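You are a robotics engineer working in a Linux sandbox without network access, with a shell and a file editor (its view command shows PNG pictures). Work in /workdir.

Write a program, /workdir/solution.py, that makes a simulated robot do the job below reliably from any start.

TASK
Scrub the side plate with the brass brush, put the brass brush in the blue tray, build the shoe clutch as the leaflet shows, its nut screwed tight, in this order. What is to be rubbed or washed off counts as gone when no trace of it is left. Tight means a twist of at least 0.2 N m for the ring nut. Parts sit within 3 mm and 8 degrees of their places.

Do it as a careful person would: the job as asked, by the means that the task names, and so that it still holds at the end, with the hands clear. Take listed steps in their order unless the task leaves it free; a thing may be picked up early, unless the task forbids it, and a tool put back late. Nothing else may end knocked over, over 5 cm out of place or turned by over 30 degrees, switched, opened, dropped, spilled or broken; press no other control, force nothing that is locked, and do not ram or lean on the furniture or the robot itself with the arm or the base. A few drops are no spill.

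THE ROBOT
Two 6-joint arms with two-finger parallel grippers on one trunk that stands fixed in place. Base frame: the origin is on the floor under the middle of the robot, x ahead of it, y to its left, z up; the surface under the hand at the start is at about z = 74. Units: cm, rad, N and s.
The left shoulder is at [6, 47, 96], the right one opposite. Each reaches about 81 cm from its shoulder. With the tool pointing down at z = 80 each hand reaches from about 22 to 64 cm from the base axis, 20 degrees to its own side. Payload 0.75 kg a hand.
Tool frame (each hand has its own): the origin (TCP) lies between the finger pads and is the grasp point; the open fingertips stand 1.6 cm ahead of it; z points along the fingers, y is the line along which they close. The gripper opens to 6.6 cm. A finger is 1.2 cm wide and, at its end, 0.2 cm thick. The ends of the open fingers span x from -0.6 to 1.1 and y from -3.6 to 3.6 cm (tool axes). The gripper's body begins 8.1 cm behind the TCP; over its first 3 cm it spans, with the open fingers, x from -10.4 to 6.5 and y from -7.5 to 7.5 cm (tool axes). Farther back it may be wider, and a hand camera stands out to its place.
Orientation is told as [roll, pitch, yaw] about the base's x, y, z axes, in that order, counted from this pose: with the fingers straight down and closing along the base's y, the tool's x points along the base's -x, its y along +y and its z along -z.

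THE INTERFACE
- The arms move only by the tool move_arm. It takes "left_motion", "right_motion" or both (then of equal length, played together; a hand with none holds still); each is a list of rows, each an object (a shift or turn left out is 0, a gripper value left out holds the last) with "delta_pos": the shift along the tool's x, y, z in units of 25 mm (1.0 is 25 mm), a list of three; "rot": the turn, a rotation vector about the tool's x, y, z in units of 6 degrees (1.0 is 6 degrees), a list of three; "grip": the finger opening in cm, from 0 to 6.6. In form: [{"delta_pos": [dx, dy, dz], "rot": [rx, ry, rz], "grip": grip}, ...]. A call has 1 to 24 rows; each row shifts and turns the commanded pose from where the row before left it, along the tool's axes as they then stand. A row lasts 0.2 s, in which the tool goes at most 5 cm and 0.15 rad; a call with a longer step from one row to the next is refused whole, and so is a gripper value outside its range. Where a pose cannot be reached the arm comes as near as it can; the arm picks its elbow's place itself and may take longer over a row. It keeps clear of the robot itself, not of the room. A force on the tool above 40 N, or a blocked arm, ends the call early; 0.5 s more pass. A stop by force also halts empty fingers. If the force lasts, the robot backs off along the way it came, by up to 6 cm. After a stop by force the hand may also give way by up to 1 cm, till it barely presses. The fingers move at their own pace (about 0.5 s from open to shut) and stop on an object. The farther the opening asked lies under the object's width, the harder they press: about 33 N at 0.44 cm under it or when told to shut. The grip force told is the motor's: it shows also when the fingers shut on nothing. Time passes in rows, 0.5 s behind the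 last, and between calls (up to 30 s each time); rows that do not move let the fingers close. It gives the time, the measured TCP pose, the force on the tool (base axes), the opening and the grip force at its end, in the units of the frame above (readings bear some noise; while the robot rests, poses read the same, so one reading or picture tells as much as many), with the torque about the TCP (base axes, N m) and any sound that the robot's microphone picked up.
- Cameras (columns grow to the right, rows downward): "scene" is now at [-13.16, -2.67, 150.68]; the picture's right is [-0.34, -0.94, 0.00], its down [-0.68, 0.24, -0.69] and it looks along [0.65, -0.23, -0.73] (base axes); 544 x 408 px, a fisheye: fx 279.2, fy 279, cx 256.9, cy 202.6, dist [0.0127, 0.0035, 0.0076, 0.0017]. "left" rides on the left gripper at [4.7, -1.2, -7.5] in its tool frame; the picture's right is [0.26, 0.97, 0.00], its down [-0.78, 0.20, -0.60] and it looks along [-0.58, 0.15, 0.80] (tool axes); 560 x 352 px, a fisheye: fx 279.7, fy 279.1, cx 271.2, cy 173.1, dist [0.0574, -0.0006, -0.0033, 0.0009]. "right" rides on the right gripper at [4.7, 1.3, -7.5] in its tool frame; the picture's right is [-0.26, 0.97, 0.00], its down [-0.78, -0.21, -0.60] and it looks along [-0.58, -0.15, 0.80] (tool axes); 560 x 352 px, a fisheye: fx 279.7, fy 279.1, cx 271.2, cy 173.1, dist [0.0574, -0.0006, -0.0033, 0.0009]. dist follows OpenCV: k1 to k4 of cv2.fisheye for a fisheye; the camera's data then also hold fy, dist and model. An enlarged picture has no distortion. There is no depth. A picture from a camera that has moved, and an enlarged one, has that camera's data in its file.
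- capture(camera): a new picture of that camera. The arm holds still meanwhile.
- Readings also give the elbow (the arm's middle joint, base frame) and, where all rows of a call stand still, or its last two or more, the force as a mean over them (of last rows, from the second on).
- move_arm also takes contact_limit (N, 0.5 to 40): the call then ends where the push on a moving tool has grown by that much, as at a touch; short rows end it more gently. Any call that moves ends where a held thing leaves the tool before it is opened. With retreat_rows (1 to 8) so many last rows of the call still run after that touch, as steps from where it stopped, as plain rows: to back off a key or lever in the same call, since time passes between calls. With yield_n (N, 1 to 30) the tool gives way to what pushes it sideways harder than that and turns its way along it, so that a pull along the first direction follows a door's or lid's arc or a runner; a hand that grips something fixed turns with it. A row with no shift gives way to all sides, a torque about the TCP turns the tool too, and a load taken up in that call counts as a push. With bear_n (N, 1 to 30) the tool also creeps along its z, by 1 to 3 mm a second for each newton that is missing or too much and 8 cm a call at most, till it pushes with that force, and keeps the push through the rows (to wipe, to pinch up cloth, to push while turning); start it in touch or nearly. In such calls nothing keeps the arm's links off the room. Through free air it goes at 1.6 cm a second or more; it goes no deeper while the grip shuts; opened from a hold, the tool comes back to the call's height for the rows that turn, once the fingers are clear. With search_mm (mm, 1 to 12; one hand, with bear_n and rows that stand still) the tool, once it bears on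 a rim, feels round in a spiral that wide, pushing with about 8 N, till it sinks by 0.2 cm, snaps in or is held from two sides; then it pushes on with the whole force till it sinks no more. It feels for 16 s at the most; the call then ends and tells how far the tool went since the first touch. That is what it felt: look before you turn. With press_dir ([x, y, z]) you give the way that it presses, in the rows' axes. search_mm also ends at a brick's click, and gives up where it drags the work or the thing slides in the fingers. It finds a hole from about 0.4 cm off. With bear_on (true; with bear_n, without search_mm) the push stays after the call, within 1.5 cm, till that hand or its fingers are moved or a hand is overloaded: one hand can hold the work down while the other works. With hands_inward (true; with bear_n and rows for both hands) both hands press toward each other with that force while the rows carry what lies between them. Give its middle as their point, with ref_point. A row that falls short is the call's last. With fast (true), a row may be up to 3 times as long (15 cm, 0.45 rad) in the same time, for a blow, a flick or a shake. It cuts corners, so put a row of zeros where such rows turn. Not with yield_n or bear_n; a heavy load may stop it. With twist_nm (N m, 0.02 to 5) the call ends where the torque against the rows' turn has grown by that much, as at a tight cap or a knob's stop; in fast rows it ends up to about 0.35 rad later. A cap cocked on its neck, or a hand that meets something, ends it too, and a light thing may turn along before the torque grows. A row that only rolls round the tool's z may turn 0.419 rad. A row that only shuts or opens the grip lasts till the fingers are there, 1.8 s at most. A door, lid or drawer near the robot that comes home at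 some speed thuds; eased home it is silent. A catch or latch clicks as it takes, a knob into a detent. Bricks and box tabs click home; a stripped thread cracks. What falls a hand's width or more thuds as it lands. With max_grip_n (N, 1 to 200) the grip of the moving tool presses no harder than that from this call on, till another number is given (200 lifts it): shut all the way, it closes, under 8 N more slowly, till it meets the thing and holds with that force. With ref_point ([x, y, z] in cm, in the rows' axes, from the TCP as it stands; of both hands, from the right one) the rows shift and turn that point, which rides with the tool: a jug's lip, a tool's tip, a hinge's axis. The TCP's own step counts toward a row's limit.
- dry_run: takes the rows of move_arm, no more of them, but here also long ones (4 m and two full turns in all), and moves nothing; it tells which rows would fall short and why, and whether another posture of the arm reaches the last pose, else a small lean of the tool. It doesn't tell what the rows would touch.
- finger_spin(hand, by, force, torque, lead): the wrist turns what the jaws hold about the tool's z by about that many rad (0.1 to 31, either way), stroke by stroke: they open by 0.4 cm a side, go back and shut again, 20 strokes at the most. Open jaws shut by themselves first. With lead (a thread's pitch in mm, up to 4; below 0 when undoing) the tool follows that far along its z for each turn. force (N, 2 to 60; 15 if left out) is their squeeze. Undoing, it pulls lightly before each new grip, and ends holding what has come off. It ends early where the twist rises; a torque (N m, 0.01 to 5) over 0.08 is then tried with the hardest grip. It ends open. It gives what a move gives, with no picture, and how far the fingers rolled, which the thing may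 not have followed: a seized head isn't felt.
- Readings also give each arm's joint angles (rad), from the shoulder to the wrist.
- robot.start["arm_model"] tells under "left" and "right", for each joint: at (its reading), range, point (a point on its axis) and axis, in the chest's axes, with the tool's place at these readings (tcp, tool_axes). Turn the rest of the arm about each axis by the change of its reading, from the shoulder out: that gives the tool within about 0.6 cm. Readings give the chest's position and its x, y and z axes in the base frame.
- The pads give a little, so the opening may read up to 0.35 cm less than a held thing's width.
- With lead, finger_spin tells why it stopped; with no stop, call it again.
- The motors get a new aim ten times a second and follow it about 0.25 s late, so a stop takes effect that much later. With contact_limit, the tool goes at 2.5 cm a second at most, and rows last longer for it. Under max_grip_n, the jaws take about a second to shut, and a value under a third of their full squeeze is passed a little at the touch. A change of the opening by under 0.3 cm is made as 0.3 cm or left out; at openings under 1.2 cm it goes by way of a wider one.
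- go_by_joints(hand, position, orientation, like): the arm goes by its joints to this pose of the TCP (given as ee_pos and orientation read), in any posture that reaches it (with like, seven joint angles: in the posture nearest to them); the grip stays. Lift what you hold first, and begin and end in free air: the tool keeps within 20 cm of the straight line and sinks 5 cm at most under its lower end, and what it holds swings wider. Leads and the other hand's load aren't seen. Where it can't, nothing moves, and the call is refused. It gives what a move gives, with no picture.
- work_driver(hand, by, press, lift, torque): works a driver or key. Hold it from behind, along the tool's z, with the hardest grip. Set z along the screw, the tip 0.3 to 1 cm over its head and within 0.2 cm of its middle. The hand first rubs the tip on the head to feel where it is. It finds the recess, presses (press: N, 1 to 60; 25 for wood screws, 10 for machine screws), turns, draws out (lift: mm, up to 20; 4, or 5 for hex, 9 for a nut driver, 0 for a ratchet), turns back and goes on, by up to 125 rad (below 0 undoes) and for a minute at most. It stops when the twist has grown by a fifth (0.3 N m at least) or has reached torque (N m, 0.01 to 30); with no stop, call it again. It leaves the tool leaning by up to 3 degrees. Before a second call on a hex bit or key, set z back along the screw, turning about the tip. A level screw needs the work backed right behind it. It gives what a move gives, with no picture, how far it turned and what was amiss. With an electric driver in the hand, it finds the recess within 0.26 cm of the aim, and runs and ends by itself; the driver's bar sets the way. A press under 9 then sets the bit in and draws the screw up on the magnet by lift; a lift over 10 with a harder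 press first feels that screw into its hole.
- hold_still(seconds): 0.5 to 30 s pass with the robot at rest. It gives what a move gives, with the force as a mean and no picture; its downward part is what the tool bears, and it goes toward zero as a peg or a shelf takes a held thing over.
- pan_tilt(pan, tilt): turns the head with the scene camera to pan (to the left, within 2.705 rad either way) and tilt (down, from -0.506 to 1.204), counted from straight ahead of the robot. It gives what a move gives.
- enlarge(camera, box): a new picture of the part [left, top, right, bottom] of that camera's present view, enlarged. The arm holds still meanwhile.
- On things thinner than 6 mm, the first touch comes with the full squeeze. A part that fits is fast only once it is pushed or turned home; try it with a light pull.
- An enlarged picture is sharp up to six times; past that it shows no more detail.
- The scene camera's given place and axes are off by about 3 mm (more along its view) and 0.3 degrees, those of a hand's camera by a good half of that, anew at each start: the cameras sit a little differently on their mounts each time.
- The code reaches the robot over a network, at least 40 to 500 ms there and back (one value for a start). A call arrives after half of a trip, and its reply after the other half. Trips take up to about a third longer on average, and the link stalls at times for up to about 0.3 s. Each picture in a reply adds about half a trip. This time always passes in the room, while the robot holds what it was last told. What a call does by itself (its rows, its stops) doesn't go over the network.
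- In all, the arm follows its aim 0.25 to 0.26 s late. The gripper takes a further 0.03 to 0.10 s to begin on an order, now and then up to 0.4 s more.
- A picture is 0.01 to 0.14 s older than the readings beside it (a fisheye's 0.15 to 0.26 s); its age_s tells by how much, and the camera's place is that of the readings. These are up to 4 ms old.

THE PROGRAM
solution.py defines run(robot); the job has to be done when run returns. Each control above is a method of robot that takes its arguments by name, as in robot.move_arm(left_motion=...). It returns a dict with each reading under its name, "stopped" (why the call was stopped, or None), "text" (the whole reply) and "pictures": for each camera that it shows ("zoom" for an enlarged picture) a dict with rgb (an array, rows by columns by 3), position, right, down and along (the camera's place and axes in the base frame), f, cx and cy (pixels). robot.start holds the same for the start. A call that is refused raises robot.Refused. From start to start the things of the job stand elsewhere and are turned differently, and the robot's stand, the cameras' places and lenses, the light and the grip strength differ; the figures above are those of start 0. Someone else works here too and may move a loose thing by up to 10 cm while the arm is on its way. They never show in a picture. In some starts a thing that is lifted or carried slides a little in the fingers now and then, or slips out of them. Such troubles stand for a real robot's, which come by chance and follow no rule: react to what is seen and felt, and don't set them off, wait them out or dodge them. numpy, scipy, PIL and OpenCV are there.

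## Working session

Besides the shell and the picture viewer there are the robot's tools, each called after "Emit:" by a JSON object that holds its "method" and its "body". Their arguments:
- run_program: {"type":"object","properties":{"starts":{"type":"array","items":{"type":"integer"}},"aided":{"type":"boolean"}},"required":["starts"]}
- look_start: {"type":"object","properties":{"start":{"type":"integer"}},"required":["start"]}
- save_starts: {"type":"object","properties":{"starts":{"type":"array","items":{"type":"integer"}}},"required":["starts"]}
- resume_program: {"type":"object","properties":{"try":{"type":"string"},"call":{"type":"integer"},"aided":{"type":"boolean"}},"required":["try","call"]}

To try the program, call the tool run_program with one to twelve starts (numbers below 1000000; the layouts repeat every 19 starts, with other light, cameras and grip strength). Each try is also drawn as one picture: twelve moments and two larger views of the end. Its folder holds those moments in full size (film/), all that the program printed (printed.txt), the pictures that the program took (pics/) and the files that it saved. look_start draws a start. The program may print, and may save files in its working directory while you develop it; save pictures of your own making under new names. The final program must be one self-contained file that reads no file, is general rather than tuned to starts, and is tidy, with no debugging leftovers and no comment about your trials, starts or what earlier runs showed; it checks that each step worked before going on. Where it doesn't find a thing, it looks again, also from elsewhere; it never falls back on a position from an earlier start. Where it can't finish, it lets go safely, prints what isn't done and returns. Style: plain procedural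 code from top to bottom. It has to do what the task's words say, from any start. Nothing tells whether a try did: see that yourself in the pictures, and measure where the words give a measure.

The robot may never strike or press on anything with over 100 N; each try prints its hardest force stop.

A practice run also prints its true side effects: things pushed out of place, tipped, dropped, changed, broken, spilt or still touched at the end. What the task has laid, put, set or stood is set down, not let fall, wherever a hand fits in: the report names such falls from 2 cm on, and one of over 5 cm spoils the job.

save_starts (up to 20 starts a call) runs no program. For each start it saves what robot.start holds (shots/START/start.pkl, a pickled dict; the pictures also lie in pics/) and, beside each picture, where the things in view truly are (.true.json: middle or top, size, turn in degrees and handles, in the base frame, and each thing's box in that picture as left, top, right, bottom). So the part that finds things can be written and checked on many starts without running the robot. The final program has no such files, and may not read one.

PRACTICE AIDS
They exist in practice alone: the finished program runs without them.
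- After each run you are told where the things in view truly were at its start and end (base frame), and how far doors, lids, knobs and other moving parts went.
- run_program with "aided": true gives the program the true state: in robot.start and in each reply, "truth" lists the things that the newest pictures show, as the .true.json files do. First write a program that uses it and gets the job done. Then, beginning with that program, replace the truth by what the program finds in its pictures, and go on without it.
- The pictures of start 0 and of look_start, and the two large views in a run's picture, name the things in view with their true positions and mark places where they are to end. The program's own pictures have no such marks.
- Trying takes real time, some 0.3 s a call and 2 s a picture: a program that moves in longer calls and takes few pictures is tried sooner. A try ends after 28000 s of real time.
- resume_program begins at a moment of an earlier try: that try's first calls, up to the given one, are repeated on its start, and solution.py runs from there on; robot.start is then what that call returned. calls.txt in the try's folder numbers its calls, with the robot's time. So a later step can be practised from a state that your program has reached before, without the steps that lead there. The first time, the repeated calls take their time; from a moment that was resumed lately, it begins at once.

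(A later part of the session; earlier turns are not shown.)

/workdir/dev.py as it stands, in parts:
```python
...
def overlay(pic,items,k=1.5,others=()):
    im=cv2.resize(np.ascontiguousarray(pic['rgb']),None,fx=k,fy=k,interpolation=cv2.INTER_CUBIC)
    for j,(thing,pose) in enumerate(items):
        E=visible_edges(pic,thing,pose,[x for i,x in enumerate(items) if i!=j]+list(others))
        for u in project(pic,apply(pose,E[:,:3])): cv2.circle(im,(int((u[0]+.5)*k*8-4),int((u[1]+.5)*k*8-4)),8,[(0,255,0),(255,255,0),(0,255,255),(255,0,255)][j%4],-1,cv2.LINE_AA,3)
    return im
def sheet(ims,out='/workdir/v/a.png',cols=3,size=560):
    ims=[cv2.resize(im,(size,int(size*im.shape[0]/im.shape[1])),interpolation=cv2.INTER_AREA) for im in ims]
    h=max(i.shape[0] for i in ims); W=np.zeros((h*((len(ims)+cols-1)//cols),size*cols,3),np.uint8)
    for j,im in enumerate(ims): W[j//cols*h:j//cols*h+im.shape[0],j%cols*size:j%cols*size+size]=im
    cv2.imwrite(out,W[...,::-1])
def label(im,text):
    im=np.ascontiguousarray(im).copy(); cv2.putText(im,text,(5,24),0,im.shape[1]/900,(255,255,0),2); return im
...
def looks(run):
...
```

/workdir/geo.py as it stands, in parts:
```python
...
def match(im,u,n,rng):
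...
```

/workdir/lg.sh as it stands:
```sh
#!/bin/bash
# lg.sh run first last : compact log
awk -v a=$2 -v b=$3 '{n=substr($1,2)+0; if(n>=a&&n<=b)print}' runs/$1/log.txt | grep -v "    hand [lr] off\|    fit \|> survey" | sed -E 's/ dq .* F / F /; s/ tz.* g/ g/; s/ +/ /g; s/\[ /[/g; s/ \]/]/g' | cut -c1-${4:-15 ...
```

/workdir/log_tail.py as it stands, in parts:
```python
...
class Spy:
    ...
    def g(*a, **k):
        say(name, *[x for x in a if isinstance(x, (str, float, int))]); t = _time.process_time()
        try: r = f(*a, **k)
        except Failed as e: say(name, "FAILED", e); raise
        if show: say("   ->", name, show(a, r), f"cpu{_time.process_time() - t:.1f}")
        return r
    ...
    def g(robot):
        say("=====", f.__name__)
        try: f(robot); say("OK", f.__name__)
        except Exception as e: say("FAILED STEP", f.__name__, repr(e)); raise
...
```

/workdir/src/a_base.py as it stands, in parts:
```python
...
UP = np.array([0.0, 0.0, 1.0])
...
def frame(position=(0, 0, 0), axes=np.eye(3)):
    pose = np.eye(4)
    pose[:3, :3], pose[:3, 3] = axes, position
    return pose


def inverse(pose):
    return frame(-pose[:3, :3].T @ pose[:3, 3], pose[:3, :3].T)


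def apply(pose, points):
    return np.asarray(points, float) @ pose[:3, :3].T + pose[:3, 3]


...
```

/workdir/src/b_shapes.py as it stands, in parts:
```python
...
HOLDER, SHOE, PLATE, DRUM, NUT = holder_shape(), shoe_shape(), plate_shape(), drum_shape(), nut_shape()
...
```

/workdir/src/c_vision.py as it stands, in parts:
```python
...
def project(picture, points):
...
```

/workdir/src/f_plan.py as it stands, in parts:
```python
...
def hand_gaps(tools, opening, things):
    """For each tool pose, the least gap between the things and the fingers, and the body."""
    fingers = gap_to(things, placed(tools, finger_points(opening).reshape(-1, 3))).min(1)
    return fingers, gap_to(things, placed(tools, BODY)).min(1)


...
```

```bash
cd /workdir; cat > t_nut2.py <<'E'
import re,glob,numpy as np,sys
for f in sorted(glob.glob('runs/01[4-9]_*/log.txt')+glob.glob('runs/02*/log.txt')):
    if len(sys.argv)>1 and not any(a in f for a in sys.argv[1:]): continue
    L=open(f).read().split('\n')
    idx=[i for i,l in enumerate(L) if '===== screw_nut' in l]
    if not idx: continue
    out=[];bs='';first=last=None;z=None
    for l in L[idx[0]:]:
        m=re.search(r"-> best_stroke (\w+ p\d+f?)",l)
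        if m: bs+=' '+m[1]
        m=re.search(r"NUT z([\d.]+) \[\('ring nut', \[(.*?)\], ([-\d.]+), \d+\)(?:, \('drive.*?\], ([-\d.]+))?",l)
        if m:
            z=float(m[1]); p=np.array(eval(m[2])); first=p if first is None else first; last=p
        m=re.search(r"err \[(.*?)\].* w([\d.]+) .* tz([-\d.]+) g([\d.]+)( STOP)?",l)
        if m and float(m[4])>15 and z and z<8.4:
            e=[float(x) for x in m[1].split()]
            out.append(f"{e[2]:.1f}/{float(m[2]):.2f}/{float(m[3]):.2f}"+("S" if m[5] else ""))
    if first is not None: print(f[5:-8],bs,'moved',(last-first)[:2].round(1),' '.join(out[:14]))
E
python3 t_nut2.py
```

```text
014_start38  left p40 moved [0. 0.] 0.1/2.70/0.23 0.1/2.66/0.19 0.1/2.70/0.49 0.2/2.70/0.48 0.0/2.70/0.50 0.0/2.70/0.52
014_start39  right p40 moved [0.1 0. ] 0.2/2.67/0.19 0.1/2.67/0.11 0.1/2.67/0.26 0.1/2.65/0.50 0.2/2.67/0.45 0.0/2.67/0.46 0.1/2.67/0.50
014_start40  left p40 moved [-0.1  0. ] 0.1/2.68/0.17 -0.0/2.68/0.19 0.1/2.70/0.23 0.1/2.70/0.26 0.2/2.69/0.11 0.1/2.70/0.25 0.1/2.70/0.32 0.5/2.70/0.31 0.1/2.70/0.33 0.1/2.70/0.42 0.0/2.70/0.37 0.1/2.70/0.34
014_start43  right p40 moved [ 0.  -0.1] 0.1/2.67/0.14 0.1/2.67/0.27 0.2/2.67/0.12 0.1/2.67/0.32 0.1/2.69/0.43 0.1/2.69/0.41 0.1/2.69/0.48 0.1/2.69/0.46
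014_start49  right p40 moved [0. 0.] 0.0/2.66/0.08 0.1/2.66/0.07 0.1/2.66/0.12 0.1/2.70/0.44 -0.1/2.66/0.45 0.1/2.66/0.40 0.1/2.66/0.36
014_start52  right p40 moved [0. 0.] 0.1/2.68/0.18 0.0/2.64/0.24 0.1/2.68/0.17 0.1/2.68/0.44 0.1/2.68/0.36 0.0/2.68/0.43 -0.1/2.68/0.48 0.0/2.68/0.50 -0.0/2.68/0.42
014_start53  left p40 moved [-0.1  0. ] 0.0/2.71/0.17 0.2/2.67/0.12 0.0/2.64/0.13 0.1/2.67/0.42 0.1/2.67/0.34 0.1/2.67/0.43 0.1/2.67/0.38 0.1/2.67/0.25 0.0/2.67/0.45 0.1/2.67/0.38 0.0/2.67/0.42 0.1/2.67/0.49
014_start56  left p45 moved [-0.5  0.5] 0.1/2.66/0.14 0.1/2.70/0.20 -0.1/2.66/0.13 0.1/2.70/0.15 0.1/2.66/0.31 -0.0/2.66/0.47 0.0/2.66/0.43 0.0/2.66/0.46 -0.1/2.66/0.42
016_start57  left p40 moved [0. 0.] 0.1/2.67/0.21 0.2/2.67/0.16 0.1/2.67/0.33 0.0/2.67/0.36 -0.1/2.67/0.31 0.0/2.70/0.38 -0.0/2.67/0.34 0.0/2.67/0.33 -0.1/2.70/0.34 0.0/2.70/0.35 -0.0/2.70/0.28 0.0/2.70/0.26
016_start60  left p40 moved [0.1 0. ] 0.1/2.69/0.21 0.1/2.69/0.22 0.2/2.69/0.24 0.1/2.69/0.59 -0.0/2.69/0.59 0.1/2.69/0.48 0.0/2.69/0.49
016_start63  right p45 moved [0. 0.] 0.2/2.68/0.10 0.1/2.67/0.18 0.2/2.68/0.16 0.3/2.70/0.36 0.3/2.71/0.43 0.2/2.70/0.39 0.2/2.70/0.39 0.3/2.68/0.46
016_start64  right p40 moved [0. 0.] 0.1/2.65/0.23 0.2/2.68/0.20 0.1/2.68/0.24 0.1/2.68/0.43 -0.0/2.69/0.46 0.1/2.69/0.40 0.1/2.68/0.45 0.0/2.69/0.41 0.1/2.69/0.42 0.1/2.69/0.40 0.1/2.68/0.42 0.1/2.69/0.41
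016_start65  left p40 moved [ 0.1 -0.1] -0.0/2.70/0.15 0.1/2.67/0.10 -0.1/2.67/0.12 0.1/2.70/0.29 -0.1/2.70/0.40 -0.1/2.70/0.34 -0.0/2.70/0.31 0.1/2.70/0.31 0.0/2.70/0.32 0.1/2.70/0.31 0.1/2.70/0.28 0.1/2.70/0.30 0.0/2.70/0.34
016_start67  left p45 moved [-0.3  0.2] 0.1/2.68/0.22 -0.1/2.64/0.25 0.2/2.66/0.23 0.1/2.68/0.46 0.1/2.68/0.42 -0.0/2.68/0.45 -0.1/2.68/0.38 -0.1/2.68/0.40 -0.1/2.68/0.46 -0.1/2.68/0.43 -0.0/2.68/0.46 -0.1/2.68/0.46
016_start69  left p40 moved [ 0.1 -0.1] 0.2/2.66/0.11 0.2/2.70/0.11 0.1/2.70/0.46 -0.0/2.70/0.49 0.1/2.70/0.43 0.1/2.70/0.50
016_start70  left p40 moved [ 0.1 -0.1] 0.2/2.68/0.18 0.1/2.68/0.11 0.1/2.68/0.11 0.1/2.68/0.42 0.1/2.68/0.38 -0.1/2.68/0.42 0.1/2.68/0.35
016_start72  left p40 moved [ 0.1 -0.1] 0.1/2.66/0.24 -0.1/2.66/0.12 -0.0/2.66/0.05 -0.1/2.66/0.13 0.1/2.66/0.44 0.1/2.66/0.38 -0.0/2.66/0.36 0.1/2.66/0.35
016_start74  right p45 moved [0.1 0. ] -0.1/2.70/0.22 -0.1/2.67/0.18 -0.1/2.70/0.15 0.0/2.67/0.12 -0.1/2.70/0.31 0.1/2.70/0.30 -0.1/2.70/0.44 -0.2/2.70/0.42 0.0/2.70/0.36 -0.1/2.70/0.33 -0.1/2.70/0.33 -0.0/2.70/0.29
017_start77  right p40 moved [ 0.  -0.1] -0.0/2.67/0.24 0.0/2.67/0.20 0.0/2.68/0.17 0.1/2.68/0.39 0.1/2.68/0.36 0.1/2.68/0.36 -0.0/2.68/0.34 0.1/2.68/0.40 -0.0/2.68/0.36 0.1/2.68/0.37 -0.1/2.68/0.37 0.1/2.68/0.40 -0.0/2.68/0.38
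017_start78  left p40 moved [0. 0.] -0.0/2.70/0.18 0.1/2.67/0.12 0.0/2.67/0.21 0.2/2.70/0.37 0.1/2.70/0.41 0.1/2.70/0.42 -0.0/2.70/0.47
017_start81  right p40 right p40 moved [-3.9 -6. ] 0.1/2.66/0.12 0.3/2.61/0.07 0.2/2.63/0.25 1.1/0.00/0.01S 1.0/0.00/0.01S 0.9/0.00/-0.01S 1.0/0.00/-0.21S 0.9/0.00/-0.06S 0.9/0.00/0.00S 1.1/0.00/-0.17S 1.1/0.00/-0.16S 1.1/0.00/-0.21S 1.1/0.00/-0.01S 1.1/0.00/0.02S
017_start82  right p45 moved [0. 0.] 0.1/2.69/0.14 0.0/2.69/0.15 0.1/2.66/0.13 0.1/2.69/0.32 0.0/2.69/0.30 0.1/2.69/0.34 -0.0/2.69/0.41 0.1/2.69/0.39 0.1/2.69/0.40 0.1/2.69/0.38
017_start83  right p40 moved [-0.1 -0.1] 0.1/2.66/0.20 0.0/2.69/0.21 0.1/2.69/0.25 0.0/2.69/0.61 0.1/2.69/0.50 0.0/2.69/0.49 0.0/2.69/0.49
017_start87  right p40 moved [0. 0.] 0.0/2.66/0.10 -0.0/2.68/0.16 -0.0/2.68/0.11 0.0/2.68/0.40 -0.0/2.68/0.32 0.2/2.68/0.42 0.1/2.68/0.36 0.1/2.68/0.37 -0.1/2.68/0.40
017_start90  right p40 moved [0. 0.] 0.2/2.65/0.14 0.2/2.69/0.14 0.1/2.69/0.22 0.2/2.69/0.41 0.1/2.69/0.48 0.1/2.69/0.50 0.0/2.69/0.47
017_start93  right p45 moved [0.2 0. ] -0.0/2.68/0.21 0.1/2.66/0.17 0.1/2.66/0.18 -0.0/2.68/0.18 0.1/2.68/0.37 0.5/2.68/0.37 -0.1/2.68/0.44 0.0/2.68/0.51 -0.1/2.68/0.46 -0.0/2.68/0.39 -0.1/2.68/0.42 -0.0/2.68/0.37
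017_start94  left p45 moved [-0.3 -0.3] 0.1/2.69/0.17 0.0/2.69/0.05 0.1/2.69/0.13 0.1/2.69/0.06 0.1/2.69/0.21 0.1/2.69/0.31 0.2/2.69/0.27 0.2/2.69/0.22 0.1/2.69/0.23 0.1/2.69/0.23 0.1/2.69/0.32 0.3/2.69/0.30
```

```bash
cd /workdir; cat dev.py; cat t_state.py
```

```text
import glob,pickle,sys,time
for f in sorted(glob.glob('/workdir/src/[a-y]_*.py')): exec(compile(open(f).read(),f,'exec'))
def overlay(pic,items,k=1.5,others=()):
    im=cv2.resize(np.ascontiguousarray(pic['rgb']),None,fx=k,fy=k,interpolation=cv2.INTER_CUBIC)
    for j,(thing,pose) in enumerate(items):
        E=visible_edges(pic,thing,pose,[x for i,x in enumerate(items) if i!=j]+list(others))
        for u in project(pic,apply(pose,E[:,:3])): cv2.circle(im,(int((u[0]+.5)*k*8-4),int((u[1]+.5)*k*8-4)),8,[(0,255,0),(255,255,0),(0,255,255),(255,0,255)][j%4],-1,cv2.LINE_AA,3)
    return im
def sheet(ims,out='/workdir/v/a.png',cols=3,size=560):
    ims=[cv2.resize(im,(size,int(size*im.shape[0]/im.shape[1])),interpolation=cv2.INTER_AREA) for im in ims]
    h=max(i.shape[0] for i in ims); W=np.zeros((h*((len(ims)+cols-1)//cols),size*cols,3),np.uint8)
    for j,im in enumerate(ims): W[j//cols*h:j//cols*h+im.shape[0],j%cols*size:j%cols*size+size]=im
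    cv2.imwrite(out,W[...,::-1])
def label(im,text):
    im=np.ascontiguousarray(im).copy(); cv2.putText(im,text,(5,24),0,im.shape[1]/900,(255,255,0),2); return im
def rpose(r,h): return frame(r[h+'_ee_pos'],Rotation.from_euler('xyz',r[h+'_orientation']).as_matrix()@TOOL_DOWN)
np.set_printoptions(precision=2,suppress=True,linewidth=160)
def looks(run):
    L={}; f=open(f'/workdir/runs/{run}/looks.pkl','rb')
    while True:
        try: r=pickle.load(f)
        except EOFError: break
        if 'pic' in r:
            r['pic']['rgb']=cv2.imdecode(r['pic']['jpg'],1); r['fits']=[]; r['pic'].update({'mask':r['pic']['mask']>0} if 'mask' in r['pic'] else {}); L[r['n']]=r
        elif r['fit'] in L: L[r['fit']]['fits'].append((r['name'],camera_pose(L[r['fit']]['pic'])@r['pose'],r['q']))
    return L
SH=dict(holder=HOLDER,shoe=SHOE,plate=PLATE,drum=DRUM,nut=NUT,brush=BRUSH,tray=TRAY,board=BOARD,surroundings=surroundings_shape(frame((47.8,0,BOARD_Z))))
def show(run,ns,cols=3,size=560,fits=True):
    L=looks(run); ims=[]
    for n in ns:
        r=L[n]; best={}
        for nm,p,q in r['fits']:
            if q>=best.get(nm,(0,0))[1]: best[nm]=(p,q)
        ims.append(label(overlay(r['pic'],[(SH[nm],p) for nm,(p,q) in best.items()] if fits else []),f"{n} "+" ".join(f"{nm} {q:.2f}" for nm,(p,q) in best.items())))
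    sheet(ims,cols=cols,size=size)
from dev import *
import dev
def restore(run,n):
    L=looks(run); n=max(k for k in L if k<=n); st=L[n]['state']
    world.clear(); built.clear(); arms.clear(); arms.update(st['arms'])
    built.update({k:(SH[t],p) for k,(t,p) in st['built'].items()})
    world.update({k:(SH[t],p) for k,(t,p) in st['world'].items()}); world['holder']=(assembly_shape(),pose_of('holder')); world['surroundings']=(surroundings_shape(pose_of('board')),pose_of('board'))
    for a in arms.values(): a['tried']=[]
    return L
def explain(name,goals,grasps,rise,top=3):
    F=goal_options(name,goals,grasps,rise,HANDS); G=grasps.get('pose_at_goal',grasps['pose'])
    for h in HANDS:
        e,g=F[h]; print(h,'offset',arms[h]['offset'],'twist',np.degrees(turn_vector(arms[h]['twist'])).round(1))
        here=grasp_ease(h,name,pose_of(name),grasps)
        for k in np.argsort(grasps['cost']-e)[:top]:
            T=goals[g[k]]@G[k]; f,b=hand_gaps(T[None],grasps['width'][k]+.15,things_near(O,np.inf,but=[name]))
            print(f"  k{k} goal{g[k]} ease {e[k]:.2f} here {here[k]:.2f} cost {grasps['cost'][k]:.2f} reach {reach_ease(h,name,T,rise):.2f} p{np.degrees(np.arccos(-T[2,2])):.0f} fing {f[0]:.2f} body {b[0]:.1f}",*[joints_for(h,as_read(h,x))[[1,2,4]] for x in (T,raised_by(T,rise),backed_off(T,4.5))])
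```

```bash
cd /workdir; cat > t.py <<'E'
from dev import *
def crop(run,n):
    L=looks(run); n=max(k for k in L if k<=n); r=L[n]; pic=r['pic']
    p=r['state']['world']['nut'][1]
    u=project(pic,apply(p,NUT['middle'])).astype(int); h=170
    im=overlay(pic,[],1); im=cv2.copyMakeBorder(im,h,h,h,h,0)[u[1]:u[1]+2*h,u[0]:u[0]+2*h]
    return label(cv2.resize(im,(560,560)),f"{run} {n}")
import re
ims=[crop('017_start81',n) for n in (600,649,656)]
for run in ('017_start83','017_start87','017_start90'):
    L=looks(run); ks=[k for k in L if L[k]['camera']!='scene']; ims.append(crop(run,ks[-1]))
sheet(ims)
E
python3 t.py
```

```text
(no output)
```

View /workdir/v/a.png

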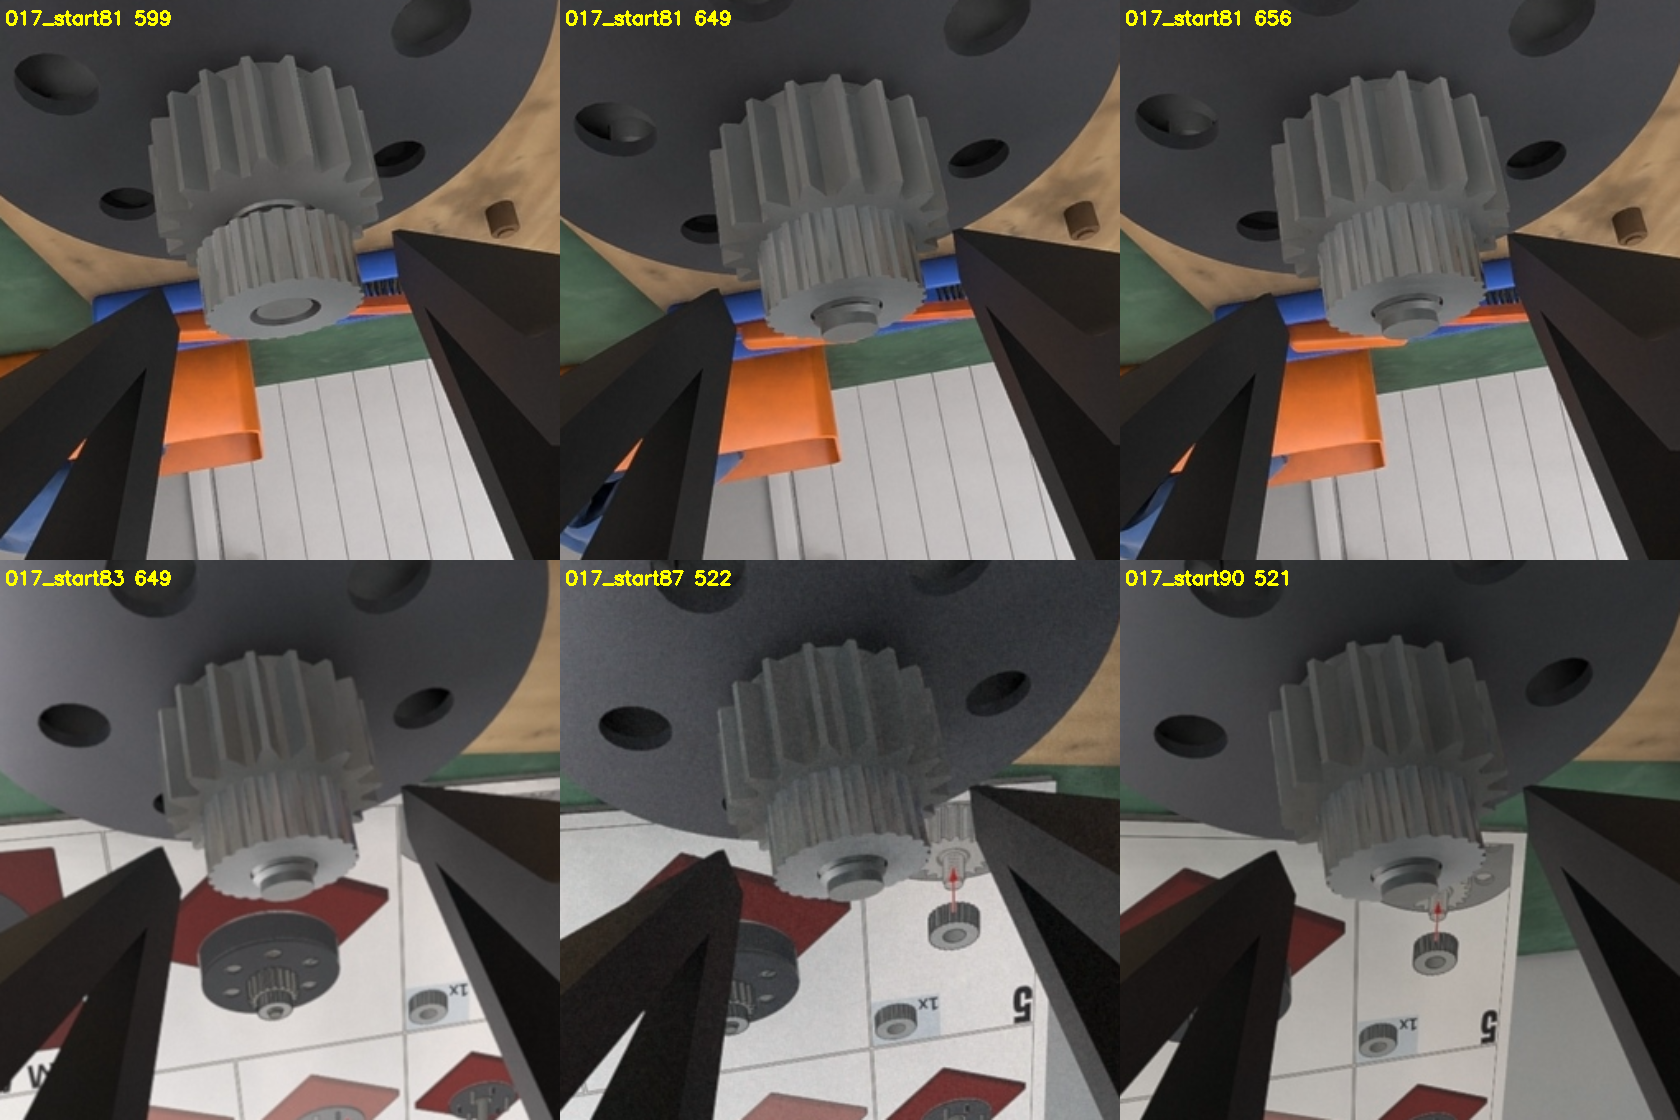

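```bash
cd /workdir; awk '{n=substr($1,2)+0; if(n>=646&&n<=689)print}' runs/017_start81/log.txt | sed -E 's/ dq .* F / F /; s/ +/ /g; s/\[ /[/g; s/ band.*//' | grep -v "NUT\|fit nut" | cut -c1-170
```

```text
[646 1068] move r 15 to [47.41 -1.8 85.29] by [0.7 -0.62 0.45] err [0.24 0.23 0.22] F [-3. -8. 1.] w2.63 e0.98 s5 tz0.25 g25.6 
[648 1073] move r 14 to [47.95 -2.24 85.35] by [-0.68 0.35 -0.82] err [-0.03 -0.02 -0.01] F [-13. -11. 2.] w4.63 e0.83 s6 tz-0.15 g0.0 
[649 1073] fit holder q0.81 d [-0.01 -0.08 0. ] r [0. -0. 0.8] 1
[649 1073] hand r off [-0.2 -0.5 0.71] twist [2.2 -3. 2.6]
[649 1073] fit_above
[649 1073] -> fit_above 0.0 cpu0.1
[651 1079] ! move_arm stopped in row 14 (right hand): the held thing left the tool; the commanded pose is now the measured one 
[651 1079] move r 15 to [47.41 -1.8 85.25] by [0.72 -0.76 0.42] err [0.79 0.43 1.06] F [-2. -3. -0.] w0.00 e1.14 s4 tz0.01 g19.7 STOP
[653 1083] move r 12 to [47.95 -2.24 85.35] by [-1.28 -0.04 -1.65] err [0.2 0.04 0.31] F [-14. -10. 2.] w4.63 e0.81 s6 tz-0.13 g0.1 
[654 1083] fit holder q0.82 d [-0.17 -0.19 0.02] r [-0. 0.1 0.3] 1
[654 1083] hand r off [-0.04 -0.32 0.68] twist [2.3 -3.1 2.3]
[654 1083] fit_above
[654 1083] -> fit_above 0.0 cpu0.1
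[655 1085] move r 1 to [47.95 -2.24 85.35] by [-0.35 -0.22 -0.28] err [0.08 -0.01 0.03] F [18. 14. -5.] w4.63 e0.83 s6 tz0.17 g0.1 
[656 1085] fit holder q0.83 d [-0.04 -0.03 -0.09] r [0. -0. 0.2] 1
[656 1085] hand r off [-0. -0.29 0.77] twist [2.2 -3.1 2.1]
[658 1090] ! move_arm stopped in row 9 (right hand): the held thing left the tool; the commanded pose is now the measured one 
[658 1090] move r 15 to [47.41 -1.8 85.25] by [0.68 -0.71 0.26] err [-0.12 0.79 0.99] F [-2. 0. -0.] w0.00 e1.24 s4 tz0.01 g19.1 STOP
[660 1094] move r 12 to [47.95 -2.24 85.35] by [-0.31 -0.44 -1.55] err [0.03 -0.08 -0.01] F [-14. -10. 3.] w4.63 e0.85 s6 tz-0.19 g0.1 
[661 1094] fit holder q0.83 d [-0.09 -0.14 0.06] r [0. -0.1 -0.4] 1
[661 1094] hand r off [0.1 -0.15 0.71] twist [2.2 -3. 2.5]
[661 1094] fit_above
[661 1094] -> fit_above 0.0 cpu0.1
[663 1099] ! move_arm stopped in row 9 (right hand): the held thing left the tool; the commanded pose is now the measured one 
[663 1099] move r 15 to [47.41 -1.8 85.25] by [0.77 -0.9 0.42] err [-0.2 0.9 0.9] F [-4. -2. -1.] w0.00 e1.25 s4 tz-0.01 g19.2 STOP
[665 1104] move r 12 to [47.95 -2.24 85.35] by [-0.34 -0.49 -1.49] err [-0.03 0.12 -0.02] F [-14. -10. 2.] w4.55 e0.84 s6 tz-0.15 g0.2 
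[666 1104] fit holder q0.81 d [-0.14 -0.23 0.02] r [-0.1 -0. 0.1] 1
[666 1104] hand r off [0.24 0.07 0.69] twist [2.3 -3. 2.4]
[666 1104] fit_above
[666 1104] -> fit_above 0.0 cpu0.1
[667 1105] move r 1 to [47.95 -2.24 85.35] by [-0.12 -0.34 0.04] err [0.12 0.02 -0.02] F [18. 14. -5.] w4.55 e0.87 s6 tz0.19 g0.1 
[668 1105] fit holder q0.82 d [0.02 0. -0.03] r [0.1 0.1 -0.3] 1
[668 1105] hand r off [0.22 0.07 0.71] twist [2.2 -3.1 2.7]
[671 1113] move r 19 to [47.95 -2.24 85.35] by [-0. 0.15 -0.05] err [0.04 -0.12 -0.02] F [-14. -9. 2.] w4.61 e0.88 s6 tz-0.17 g0.0 
[672 1113] fit holder q0.83 d [-0.05 0.04 0.02] r [-0.1 0. -0. ] 1
[672 1113] hand r off [0.27 0.03 0.7 ] twist [2.3 -3.1 2.8]
[672 1113] fit_above
[672 1113] -> fit_above 0.0 cpu0.1
[675 1121] move r 19 to [47.95 -2.24 85.35] by [-0.09 0.11 0.05] err [0.01 -0. 0.03] F [-14. -10. 2.] w4.63 e0.88 s6 tz-0.20 g0.1 
[676 1121] fit holder q0.83 d [0.04 -0. -0.01] r [0.1 -0. -0.1] 1
[676 1121] hand r off [0.23 0.04 0.7 ] twist [2.2 -3. 2.8]
[676 1121] fit_above
[676 1121] -> fit_above 0.0 cpu0.1
[678 1126] ! move_arm stopped in row 14 (right hand): the held thing left the tool; the commanded pose is now the measured one 
[678 1126] move r 15 to [47.41 -1.8 85.25] by [0.67 -0.64 0.4 ] err [0.61 0.52 1.03] F [0. 1. 0.] w0.00 e1.19 s4 tz-0.21 g17.3 STOP
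[680 1131] move r 12 to [47.95 -2.24 85.35] by [-1.07 -0.32 -1.75] err [-0.1 0.09 0. ] F [-14. -9. 3.] w4.61 e0.88 s6 tz-0.18 g0.5 
[681 1131] fit holder q0.81 d [-0.26 -0.32 -0. ] r [-0.1 0. -0.1] 1
[681 1131] hand r off [0.49 0.35 0.71] twist [2.3 -3.1 3. ]
[681 1131] fit_above
[681 1131] -> fit_above 0.0 cpu0.1
[682 1133] move r 1 to [47.95 -2.24 85.35] by [-0.16 -0.4 -0. ] err [0.08 -0.05 -0.06] F [18. 13. -5.] w4.59 e0.91 s6 tz0.21 g0.1 
[683 1133] fit holder q0.82 d [-0.02 0.01 -0.01] r [0.2 -0.1 -0.4] 1
[683 1133] hand r off [0.52 0.36 0.72] twist [2.1 -3. 3.4]
[686 1140] move r 18 to [47.95 -2.24 85.35] by [-0.12 0.11 -0.05] err [0.05 -0.1 -0.08] F [-13. -10. 2.] w4.61 e0.93 s6 tz-0.19 g0.1 
[687 1140] fit holder q0.83 d [-0.02 0.03 0.05] r [-0. 0.1 0. ] 1
[687 1140] hand r off [0.53 0.32 0.67] twist [2.1 -3.1 3.4]
[687 1140] fit_above
[687 1140] -> fit_above 0.0 cpu0.1
[689 1142] turn_nut_down FAILED the fingers miss the nut
[689 1142] FAILED STEP screw_nut Failed('the fingers miss the nut')
[689 1142] free_hand left
[689 1142] free_hand right
[689 1142] let_go right 0.8
```

```bash
cd /workdir; ls runs/017_start81 | head; sed -n '645,690p' runs/017_start81/calls.txt | cut -c1-200
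```

```text
calls.txt
film
film.png
log.txt
looks.pkl
pics
printed.txt
solution.py
645 1064.3 s move_arm
646 1068.2 s move_arm
647 1069.2 s move_arm
648 1073.0 s move_arm
649 1073.2 s enlarge
650 1074.7 s move_arm
651 1078.6 s move_arm
652 1079.7 s move_arm
653 1083.0 s move_arm
654 1083.2 s enlarge
655 1084.7 s move_arm
656 1084.9 s enlarge
657 1086.7 s move_arm
658 1089.6 s move_arm
659 1090.7 s move_arm
660 1094.0 s move_arm
661 1094.3 s enlarge
662 1096.1 s move_arm
663 1099.1 s move_arm
664 1100.3 s move_arm
665 1103.7 s move_arm
666 1103.9 s enlarge
667 1105.4 s move_arm
668 1105.6 s enlarge
669 1107.5 s move_arm
670 1108.6 s move_arm
671 1113.1 s move_arm
672 1113.3 s enlarge
673 1115.3 s move_arm
674 1116.4 s move_arm
675 1121.1 s move_arm
676 1121.3 s enlarge
677 1122.8 s move_arm
678 1126.5 s move_arm
679 1127.7 s move_arm
680 1131.0 s move_arm
681 1131.2 s enlarge
682 1132.7 s move_arm
683 1132.9 s enlarge
684 1134.2 s move_arm
685 1135.3 s move_arm
686 1139.7 s move_arm
687 1139.9 s enlarge
688 1141.4 s move_arm
689 1142.5 s move_arm
690 1143.5 s move_arm
```

```bash
cd /workdir; cat t_sh.py; cat ed.py; grep -n "FAILED STEP" runs/01[67]_*/log.txt | sed -E 's/log.txt:[0-9]+://; s/FAILED STEP //; s/runs\///' | cut -c1-150 | awk '{k=$0; sub(/^[^ ]+ [^ ]+ /,"",k); gsub(/[0-9.-]+/,"N",k); c[k]++} END{for(k in c) print c[k],k}' | sort -rn
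```

```text
"""for each shoe fitting: planned lean vs. real, finger gap at goal with the real in-hand pose, how far it sank"""
from t_state import *
import re,os
dense=lambda w: np.array([(x,s*(w/2+y),TIP[2]-b) for s in (1,-1) for b in np.arange(0,6.7,.1) for x in np.linspace(-0.205-0.36*b,0.757+0.21*b,14) for y in (0.02+0.096*b,min(0.29+0.42*b,2.8))])
for run in sys.argv[1:]:
    log=open(f'runs/{run}/log.txt').read().split('\n'); L=looks(run)
    for i,l in enumerate(log):
        m=re.match(r'\[(\d+) \d+\] check_seat (\w+) (shoe \d)',l)
        if not m: continue
        n=int(m[1]); hand=m[2]; name=m[3]
        mis=[x for x in log[i-14:i] if 'misfit' in x][-1]
        k=max(j for j in L if j<n); st=L[k]['state']; a=st['arms'][hand]
        if a['holds']!=name: continue
        ih=a['in_hand']; T=inverse(ih); tip=apply(T,TIP); ang=np.degrees(np.arctan2(tip[1],tip[0]))
        out=polar(1,ang); lean=np.degrees(np.arcsin(-T[:3,2]@out)); pit=np.degrees(np.arcsin(-T[:3,2]@np.cross(UP,out)))
        yl=np.degrees(np.arcsin(T[2,1]*np.sign(T[:3,1]@out)))
        gs=[gap_to([(HOLDER,np.eye(4))],apply(frame(z*UP)@T,dense(a['width']))).min() for z in (5.0,4.4,3.9)]
        print(run[4:],n,hand[0],f"a{ang:.0f} z{tip[2]:.2f} r{norm(tip[:2]):.2f} pitch {pit:.0f} lean {lean:.1f} ylean {yl:.1f} gaps",np.round(gs,2),'above',re.findall(r'\] \[\s*\S+\s+\S+\s+(\S+)\s*\]',mis), 'FAIL' if 'FAILED' in ' '.join(log[i:i+6]) else '')
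def sub(f,a,b,n=1):
    f=f if '/' in f else '/workdir/src/'+f
    s=open(f).read(); assert a in s,(f,a); open(f,'w').write(s.replace(a,b,n))
def cut(f,first,nxt,new):
    f='/workdir/src/'+f; s=open(f).read(); a=s.index(first); b=s.index(nxt,a+1) if nxt else len(s); open(f,'w').write(s[:a]+new+s[b:])
32 fit_next_part Failed('no hand can take the shoe N where it is to go')
22 fit_next_part Failed('the plate lies N cm beside and N cm above its seat')
11 fit_next_part Failed('the shoe N is not where it was seen')
11 fit_next_part Failed('no hand can take the plate where it is to go')
6 fit_next_part Failed('the plate has slipped out of the left hand')
5 fit_next_part Failed('the shoe N does not go on')
4 fit_next_part Failed('the shoe N has slipped out of the right hand')
4 fit_next_part Failed('the fingers do not get around the shoe N')
3 fit_next_part Failed('the shoe N does not go on its second pin')
3 fit_next_part Failed('the fingers do not get around the plate')
2 scrub_plate Failed('the plate is not where it was seen')
2 scrub_plate Failed('the plate does not lie as it did')
2 fit_next_part Failed('the shoe N lies N cm beside and N cm above its seat')
2 fit_next_part Failed('the shoe N is not clear to see in the right hand')
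2 fit_next_part Failed('the fingers shut to N cm on the plate')
1 scrub_plate Failed('the brush is not where it was seen')
1 scrub_plate Failed('the brush is not clear to see in the left hand')
1 screw_nut Failed('the fingers miss the nut')
1 fit_next_part Failed('the shoe N lies so in the hand that its place is out of reach')
1 fit_next_part Failed('the right arm did not get through: stopped in row N (right hand): the force on the tool passed its limit a
1 fit_next_part Failed('the right arm did not get through: out of reach')
1 fit_next_part Failed('the plate lies so in the hand that its place is out of reach')
1 fit_next_part Failed('the plate is not where it was seen')
1 fit_next_part Failed('the plate does not go on')
1 fit_next_part Failed('the left arm did not get through: stopped in row N (left hand): the force on the tool passed its limit at 
1 fit_next_part Failed('the drum lies so in the hand that its place is out of reach')
1 fit_next_part Failed('the drum is not where it was seen')
```

```bash
cd /workdir; cat > t_sh2.py <<'E'
"""per look during a shoe fit: sparse finger gap at the goal with the real in-hand pose"""
from t_state import *
import re
for run in sys.argv[1:]:
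    log=open(f'runs/{run}/log.txt').read().split('\n'); L=looks(run)
    starts=[(i,int(m[1]),m[2]) for i,l in enumerate(log) for m in [re.match(r'\[(\d+) \d+\] fit_shoe (shoe \d)',l)] if m]
    for i,n,name in starts:
        j=next(j for j in range(i,len(log)) if re.search(r'OK fit_next|FAILED STEP',log[j])); e=int(re.match(r'\[(\d+)',log[j])[1])
        ap=[int(re.match(r'\[(\d+)',x)[1]) for x in log[i:j] if 'approach_holder' in x]
        if not ap: continue
        out=[]
        for k in sorted(L):
            if ap[0]<k<=e:
                st=L[k]['state']
                for h,a in st['arms'].items():
                    if a['holds']==name:
                        T=inverse(a['in_hand']); g=hand_gaps(np.array([frame(z*UP)@T for z in (3.9,)]),a['width'],[(HOLDER,np.eye(4))])[0][0]
                        z=(inverse(st['world']['holder'][1])@st['world'][name][1])[2,3]
                        out.append(f"{g:.2f}@{z:.1f}")
        print(run[4:],n,' '.join(out[1:13]),'|',log[j].split(']',1)[1][:70] if 'FAILED' in log[j] else '')
E
python3 t_sh2.py $(cd runs; ls -d 017_* 016_start63 016_start64 016_start72 014_start52)
```

```text
start52 152 0.30@6.7 0.29@6.0 0.29@6.0 0.30@6.0 0.30@4.9 0.30@4.1 | 
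start52 196 -0.04@6.7 -0.07@6.1 -0.06@4.9 -0.14@4.9 -0.12@4.9 -0.14@4.9 -0.14@5.0 -0.13@4.8 -0.16@5.0 |  FAILED STEP fit_next_part Failed('the shoe 1 does not go on its secon
start52 241 0.25@6.8 0.25@6.2 0.24@5.9 0.25@6.1 0.25@6.0 0.25@4.9 0.25@3.8 | 
start52 276 0.17@6.5 0.18@6.1 0.18@6.0 0.16@4.9 0.16@3.9 | 
start63 153 0.13@6.8 0.12@6.1 0.12@5.9 0.13@6.1 0.12@5.0 0.11@3.9 | 
start63 187 -0.12@6.9 -0.31@6.1 -0.31@6.0 -0.30@4.9 -0.31@4.8 -0.31@4.8 -0.30@4.8 -0.31@4.8 | 
start63 240 -0.08@6.7 -0.08@6.1 -0.08@5.9 -0.08@6.1 -0.07@6.1 -0.08@5.2 -0.08@4.2 -0.07@4.2 -0.07@4.2 -0.07@4.2 -0.08@4.2 -0.13@4.3 |  FAILED STEP fit_next_part Failed('the shoe 3 does not go on its secon
start63 306 0.37@6.7 0.39@6.1 0.44@5.9 0.39@6.1 0.43@5.9 0.40@6.0 0.41@5.5 0.44@5.5 0.16@6.0 0.16@5.9 0.17@4.9 0.16@4.0 | 
start64 182 0.24@6.8 0.24@5.9 0.24@6.2 0.24@6.0 0.24@4.9 0.23@3.9 | 
start64 216 0.17@7.1 0.16@6.1 0.15@5.2 -0.06@4.7 -0.09@4.0 | 
start64 248 -0.09@6.5 -0.10@6.0 -0.11@6.0 -0.17@5.0 -0.03@4.3 -0.02@4.2 -0.03@4.2 -0.03@4.2 -0.04@4.2 -0.04@4.2 |  FAILED STEP fit_next_part Failed('the shoe 2 does not go on its secon
start64 309 0.17@6.5 0.17@6.0 0.17@4.8 0.16@4.1 | 
start72 199 0.16@6.6 0.14@6.1 0.15@6.0 0.15@5.9 0.14@6.2 0.14@5.8 0.14@5.6 0.13@5.3 -0.18@6.1 -0.27@5.8 -0.27@6.1 -0.27@6.1 |  FAILED STEP fit_next_part Failed('the shoe 3 lies 0.0 cm beside and 1
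start72 259  |  FAILED STEP fit_next_part Failed('the left arm did not get through: s
start72 281 0.20@6.9 0.20@6.1 0.20@6.0 0.20@5.9 0.20@5.9 0.20@6.2 0.20@5.7 0.19@5.7 0.18@6.0 0.18@6.0 0.19@6.1 0.18@5.5 | 
start72 355 0.38@6.9 0.38@6.1 0.38@6.1 0.38@6.0 0.37@5.9 0.37@6.3 0.38@4.7 0.37@4.0 | 
start77 137 0.26@6.7 0.25@5.9 0.25@6.2 0.25@5.0 0.24@4.1 | 
start77 169 0.18@6.2 0.15@6.3 0.15@4.7 0.16@3.8 | 
start77 199 0.13@6.9 0.13@5.8 0.13@4.8 0.12@3.9 | 
start78 137 0.11@6.7 0.11@6.1 0.10@5.9 0.10@6.1 0.10@6.0 0.10@6.0 0.10@5.4 0.10@4.7 0.10@3.9 | 
start78 224 0.12@6.9 0.12@6.0 0.12@6.0 0.12@5.9 0.12@6.0 0.12@6.3 0.12@4.9 0.11@3.8 | 
start78 279 0.22@7.0 0.22@6.1 0.22@5.8 0.22@5.9 0.22@6.2 0.22@6.0 0.22@5.0 0.22@3.8 | 
start79 125 0.17@6.9 0.16@5.9 0.16@6.0 0.16@4.8 0.16@3.9 | 
start79 173 0.03@7.1 0.30@6.7 0.07@6.8 0.14@6.6 -0.15@6.6 |  FAILED STEP fit_next_part Failed('the shoe 1 has slipped out of the r
start79 307 0.23@7.0 0.22@6.6 0.22@6.5 0.22@6.4 0.22@6.2 0.22@6.2 0.22@6.2 0.19@6.2 0.18@6.0 0.18@6.0 0.19@6.0 0.19@6.0 | 
start79 375 -0.25@6.9 -0.33@6.0 -0.34@6.0 -0.33@6.0 -0.34@5.5 -0.34@5.5 -0.34@5.9 -0.35@5.5 -0.35@5.5 -0.35@6.0 -0.35@6.1 -0.35@5.5 |  FAILED STEP fit_next_part Failed('the shoe 1 does not go on')
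start79 455 0.06@7.0 0.07@6.0 0.04@6.0 0.02@6.1 0.01@6.1 0.03@6.0 0.02@5.4 0.02@5.4 -0.06@5.9 -0.10@5.9 -0.08@6.1 -0.07@5.5 |  FAILED STEP fit_next_part Failed('the shoe 1 does not go on')
start79 529 0.04@6.9 0.04@6.0 0.04@6.0 0.04@5.4 0.04@5.4 0.02@6.0 0.00@5.6 0.01@5.6 -0.00@5.9 -0.01@5.4 -0.01@5.4 -0.01@6.0 |  FAILED STEP fit_next_part Failed('the shoe 1 does not go on')
start79 591 0.11@6.9 0.17@6.0 0.20@5.5 0.18@5.2 -0.18@6.1 -0.21@6.0 -0.21@5.6 -0.21@5.4 -0.36@5.8 -0.36@5.9 -0.39@6.2 -0.37@5.9 |  FAILED STEP fit_next_part Failed('the shoe 1 does not go on')
start79 655 0.13@6.9 0.14@5.8 0.13@5.1 0.14@5.0 0.11@5.2 -0.09@5.4 -0.10@5.5 -0.10@5.5 -0.09@5.5 |  FAILED STEP fit_next_part Failed('the shoe 1 does not go on its secon
start81 176 0.69@6.8 0.69@6.0 0.69@5.8 0.69@6.2 0.68@5.9 0.69@4.9 0.68@3.9 | 
start81 222 0.08@6.6 0.09@5.9 0.08@6.1 0.08@6.0 0.08@4.8 0.08@3.9 | 
start81 272 0.16@6.8 0.16@5.9 0.16@6.3 0.16@4.8 0.16@3.8 | 
start82 150 0.19@7.0 0.16@5.9 0.16@5.8 0.16@5.9 0.16@6.4 0.16@5.8 0.05@5.0 0.05@4.1 | 
start82 186 0.26@7.1 0.26@5.9 0.26@6.1 0.26@4.9 0.25@3.8 | 
start82 237 0.11@6.9 0.12@5.8 0.12@6.2 0.12@5.9 0.12@6.1 0.12@5.9 0.12@5.6 0.12@4.8 0.13@4.0 | 
start83 142 0.31@7.2 0.31@5.9 0.31@6.0 0.31@5.8 0.31@6.1 0.31@6.1 0.31@4.9 0.30@3.9 | 
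start83 180 0.20@7.1 0.19@6.1 0.18@6.0 0.19@6.0 0.18@5.4 0.12@5.3 -0.13@6.0 -0.14@6.1 -0.14@6.0 -0.14@5.8 -0.15@6.1 -0.14@5.6 |  FAILED STEP fit_next_part Failed('the shoe 3 lies 0.6 cm beside and 1
start83 267 0.08@7.0 0.06@5.6 0.07@6.3 0.05@5.9 0.06@6.2 0.05@5.7 0.06@5.1 0.05@4.0 | 
start83 304 0.28@7.1 0.31@5.8 0.30@6.0 0.25@6.1 0.30@5.6 0.25@6.5 0.25@5.3 0.07@5.5 0.05@5.8 0.05@5.8 0.05@4.8 0.04@4.0 | 
start85 233 0.14@6.9 0.14@6.2 0.14@5.8 0.14@6.0 0.14@5.1 0.14@4.1 | 
start85 271 0.17@7.0 0.17@6.2 0.16@5.9 0.16@5.9 0.16@5.4 0.09@5.2 -0.49@5.9 -0.37@6.0 -0.37@5.9 -0.37@5.1 -0.37@5.1 -0.37@5.1 |  FAILED STEP fit_next_part Failed('the shoe 1 is not where it was seen
start85 325 0.19@6.9 0.18@6.2 0.18@6.1 0.04@6.3 0.04@6.3 -0.05@6.3 0.10@6.3 0.10@6.2 0.05@6.1 0.15@4.8 0.15@4.9 -0.39@5.4 |  FAILED STEP fit_next_part Failed('the shoe 2 is not where it was seen
start87 141 0.27@6.8 0.27@6.2 0.27@4.8 0.26@3.9 | 
start87 170 0.20@6.7 0.20@6.0 0.19@6.1 0.19@6.1 0.19@4.8 0.19@3.8 | 
start87 232 0.11@6.7 0.11@6.0 0.10@4.8 0.10@4.0 | 
start90 164 0.28@6.8 0.28@5.8 0.27@6.2 0.28@4.9 0.28@3.9 | 
start90 195 0.05@6.8 0.05@6.1 0.06@6.0 0.05@4.9 0.03@4.0 | 
start90 227 0.15@6.8 0.15@6.0 0.14@5.0 0.13@4.1 | 
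start92 138 0.19@6.7 0.11@6.1 0.10@6.1 0.15@6.1 0.17@6.1 0.10@6.1 0.07@6.1 0.04@6.2 0.07@6.1 -0.05@6.1 0.16@6.1 0.11@6.1 |  FAILED STEP fit_next_part Failed('the shoe 2 does not go on')
start92 214 0.32@6.8 0.33@6.1 0.33@5.8 0.34@6.1 0.33@5.9 0.34@4.9 0.33@3.9 | 
start92 250 -0.02@6.9 -0.00@5.9 -0.00@6.2 -0.00@6.0 0.00@4.8 0.02@3.9 | 
start92 301 0.14@7.1 0.13@6.0 0.13@6.0 0.13@6.2 0.12@4.8 0.12@3.8 | 
start93 141 0.21@6.9 0.24@5.9 0.23@6.0 0.24@5.9 0.23@6.1 0.23@4.9 0.23@4.2 0.23@3.6 | 
start93 201 0.22@7.1 0.21@5.6 0.19@5.9 0.19@6.1 0.20@6.1 0.20@5.7 0.19@5.3 0.19@4.8 0.18@3.8 | 
start93 241 0.23@6.9 0.24@5.8 0.25@5.9 0.23@6.0 0.27@6.2 0.31@5.8 0.29@5.0 0.27@4.1 | 
start94 136 -0.16@6.9 -0.16@6.1 -0.16@5.9 -0.16@6.0 -0.16@6.1 -0.17@5.6 -0.16@5.0 -0.16@4.0 | 
start94 173 -0.05@6.7 -0.07@6.2 -0.06@5.8 -0.07@6.0 -0.06@6.1 -0.06@5.8 -0.02@5.5 -0.16@5.6 -0.16@6.1 -0.18@6.3 -0.29@5.8 -0.39@5.7 |  FAILED STEP fit_next_part Failed('the shoe 3 lies so in the hand that
start94 236 0.32@6.6 0.31@6.1 0.32@6.0 0.32@5.0 0.31@4.1 | 
start94 267 -0.10@6.8 -0.11@6.0 -0.11@6.2 -0.11@5.8 -0.11@5.2 -0.11@4.2 -0.12@3.6 | 
```

```bash
cd /workdir; ./lg.sh 017_start85 280 296 190 | grep -v "! move" | head -40; echo; ./lg.sh 017_start83 186 200 190 | grep -v "! move" | head -32
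```

```text
[281 446] move r 6 to [35.14 -21.4 80.06] by [0. 0. 2.5] err [-0.07 -0.2 0.12] F [5. 7. -11.] w2.52 e2.18 s-19 g33.4 
[282 446] -> take w 2.52 of 2.6 in hand d [-0.03 -0.04 0.07] r [3.5 -0. -2.5] cpu0.6
[282 446] approach_holder right
[283 451] move r 15 to [48.05 -10.5 87.12] by [12.98 11.1 6.94] err [-0.4 0.36 -0.61] F [-11. -5. 1.] w2.52 e1.43 s-1 g32.9 
[285 453] move r 3 to [49.65 -6.52 84.53] by [2.66 3.79 -1.25] err [0.01 0.06 0.07] F [-9. -6. 2.] w2.52 e1.24 s2 g33.2 
[286 453] slip_over right 5.6 0.7 0.07
[287 456] move r 5 to [49.66 -6.52 83.64] by [0.03 -0.06 -1.05] err [0.16 0.06 0.22] F [-7. -5. 3.] w2.52 e1.24 s2 g32.9 
[288 456] misfit z6.00 [0.17 0.12 0.27] [0.17 0.12 0.23] r [0.2 -0.7 -0.]
[289 458] move r 5 to [49.66 -6.52 83.64] by [-0.14 -0.11 -0.23] err [-0.04 -0.09 -0.1] F [-10. -6. 3.] w2.52 e1.24 s2 g33.0 
[290 458] misfit z6.00 [-0.04 -0.14 -0.12] [-0.04 -0.14 -0.1] r [-0.3 -0. 0.]
[291 460] move r 5 to [49.66 -6.52 83.64] by [0.04 0.13 0.11] err [0.04 0.03 -0.05] F [-9. -6. 4.] w2.52 e1.24 s2 g33.3 
[292 460] misfit z6.00 [0. 0.05 -0.03] [0. 0.05 -0.03] r [0.1 0.5 0.]
[292 460] sink right
[293 462] move r 3 to [49.68 -6.48 82.57] by [0. 0. -1.04] err [0.01 -0.07 0.46] F [-7. -7. 10.] w2.52 e1.24 s2 g32.5 
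[294 462] misfit z4.90 [0.01 0.04 0.58] [0.06 0.02 0.47] r [1.3 -0.9 0.7]
[295 464] move r 3 to [49.68 -6.5 82.25] by [-0.01 0.04 -0.79] err [0.04 -0.11 0.6] F [-16. -12. 9.] w2.52 e1.23 s2 g33.0 
[296 464] misfit z4.90 [0.04 -0.01 0.92] [0.14 -0.01 0.31] r [7.4 -4.4 1.2]

[188 291] move r 6 to [32.97 -12.68 79.99] by [0. 0. 2.5] err [0.03 -0.3 -0.15] F [5. 12. -9.] w2.57 e1.19 s-6 g31.5 
[189 291] -> take w 2.57 of 2.6 in hand d [-0.08 -0.01 -0.1] r [1.8 -0. -2.2] cpu0.4
[189 291] approach_holder right
[191 300] move r 28 to [48.3 -10.49 86.94] by [15.29 2.49 7.11] err [-0.14 0.11 -0.37] F [4. 2. 1.] w2.57 e1.38 s-1 g31.4 
[193 302] move r 3 to [50. -6.55 84.36] by [1.28 3.25 -2.93] err [-0.04 0.18 0.17] F [-10. -8. 3.] w2.57 e1.24 s2 g31.7 
[194 302] slip_over right 5.6 0.7 0.07
[195 304] move r 5 to [50.01 -6.54 83.46] by [0.09 -0.05 -1.08] err [-0.05 -0.1 0.1] F [-10. -8. 3.] w2.57 e1.25 s2 g32.2 
[196 304] misfit z6.00 [-0.02 -0.12 0.08] [-0.02 -0.12 0.1] r [-0.3 -0.1 -0.1]
[197 306] move r 5 to [50.01 -6.54 83.45] by [0.03 0.1 -0.09] err [-0.07 -0.05 -0.02] F [-10. -8. 3.] w2.57 e1.26 s2 g32.3 
[198 306] misfit z6.00 [-0.05 -0.05 -0.01] [-0.06 -0.05 -0.] r [-0.1 -0. -0.1]
[199 308] move r 5 to [50.01 -6.54 83.45] by [0.06 0.04 0.] err [0.02 -0.02 -0.02] F [-9. -7. 2.] w2.57 e1.26 s2 g31.9 
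[200 308] misfit z6.00 [0.04 -0.04 -0.02] [0.03 -0.03 -0.04] r [0.3 0. -0.2]
[200 308] sink right
```

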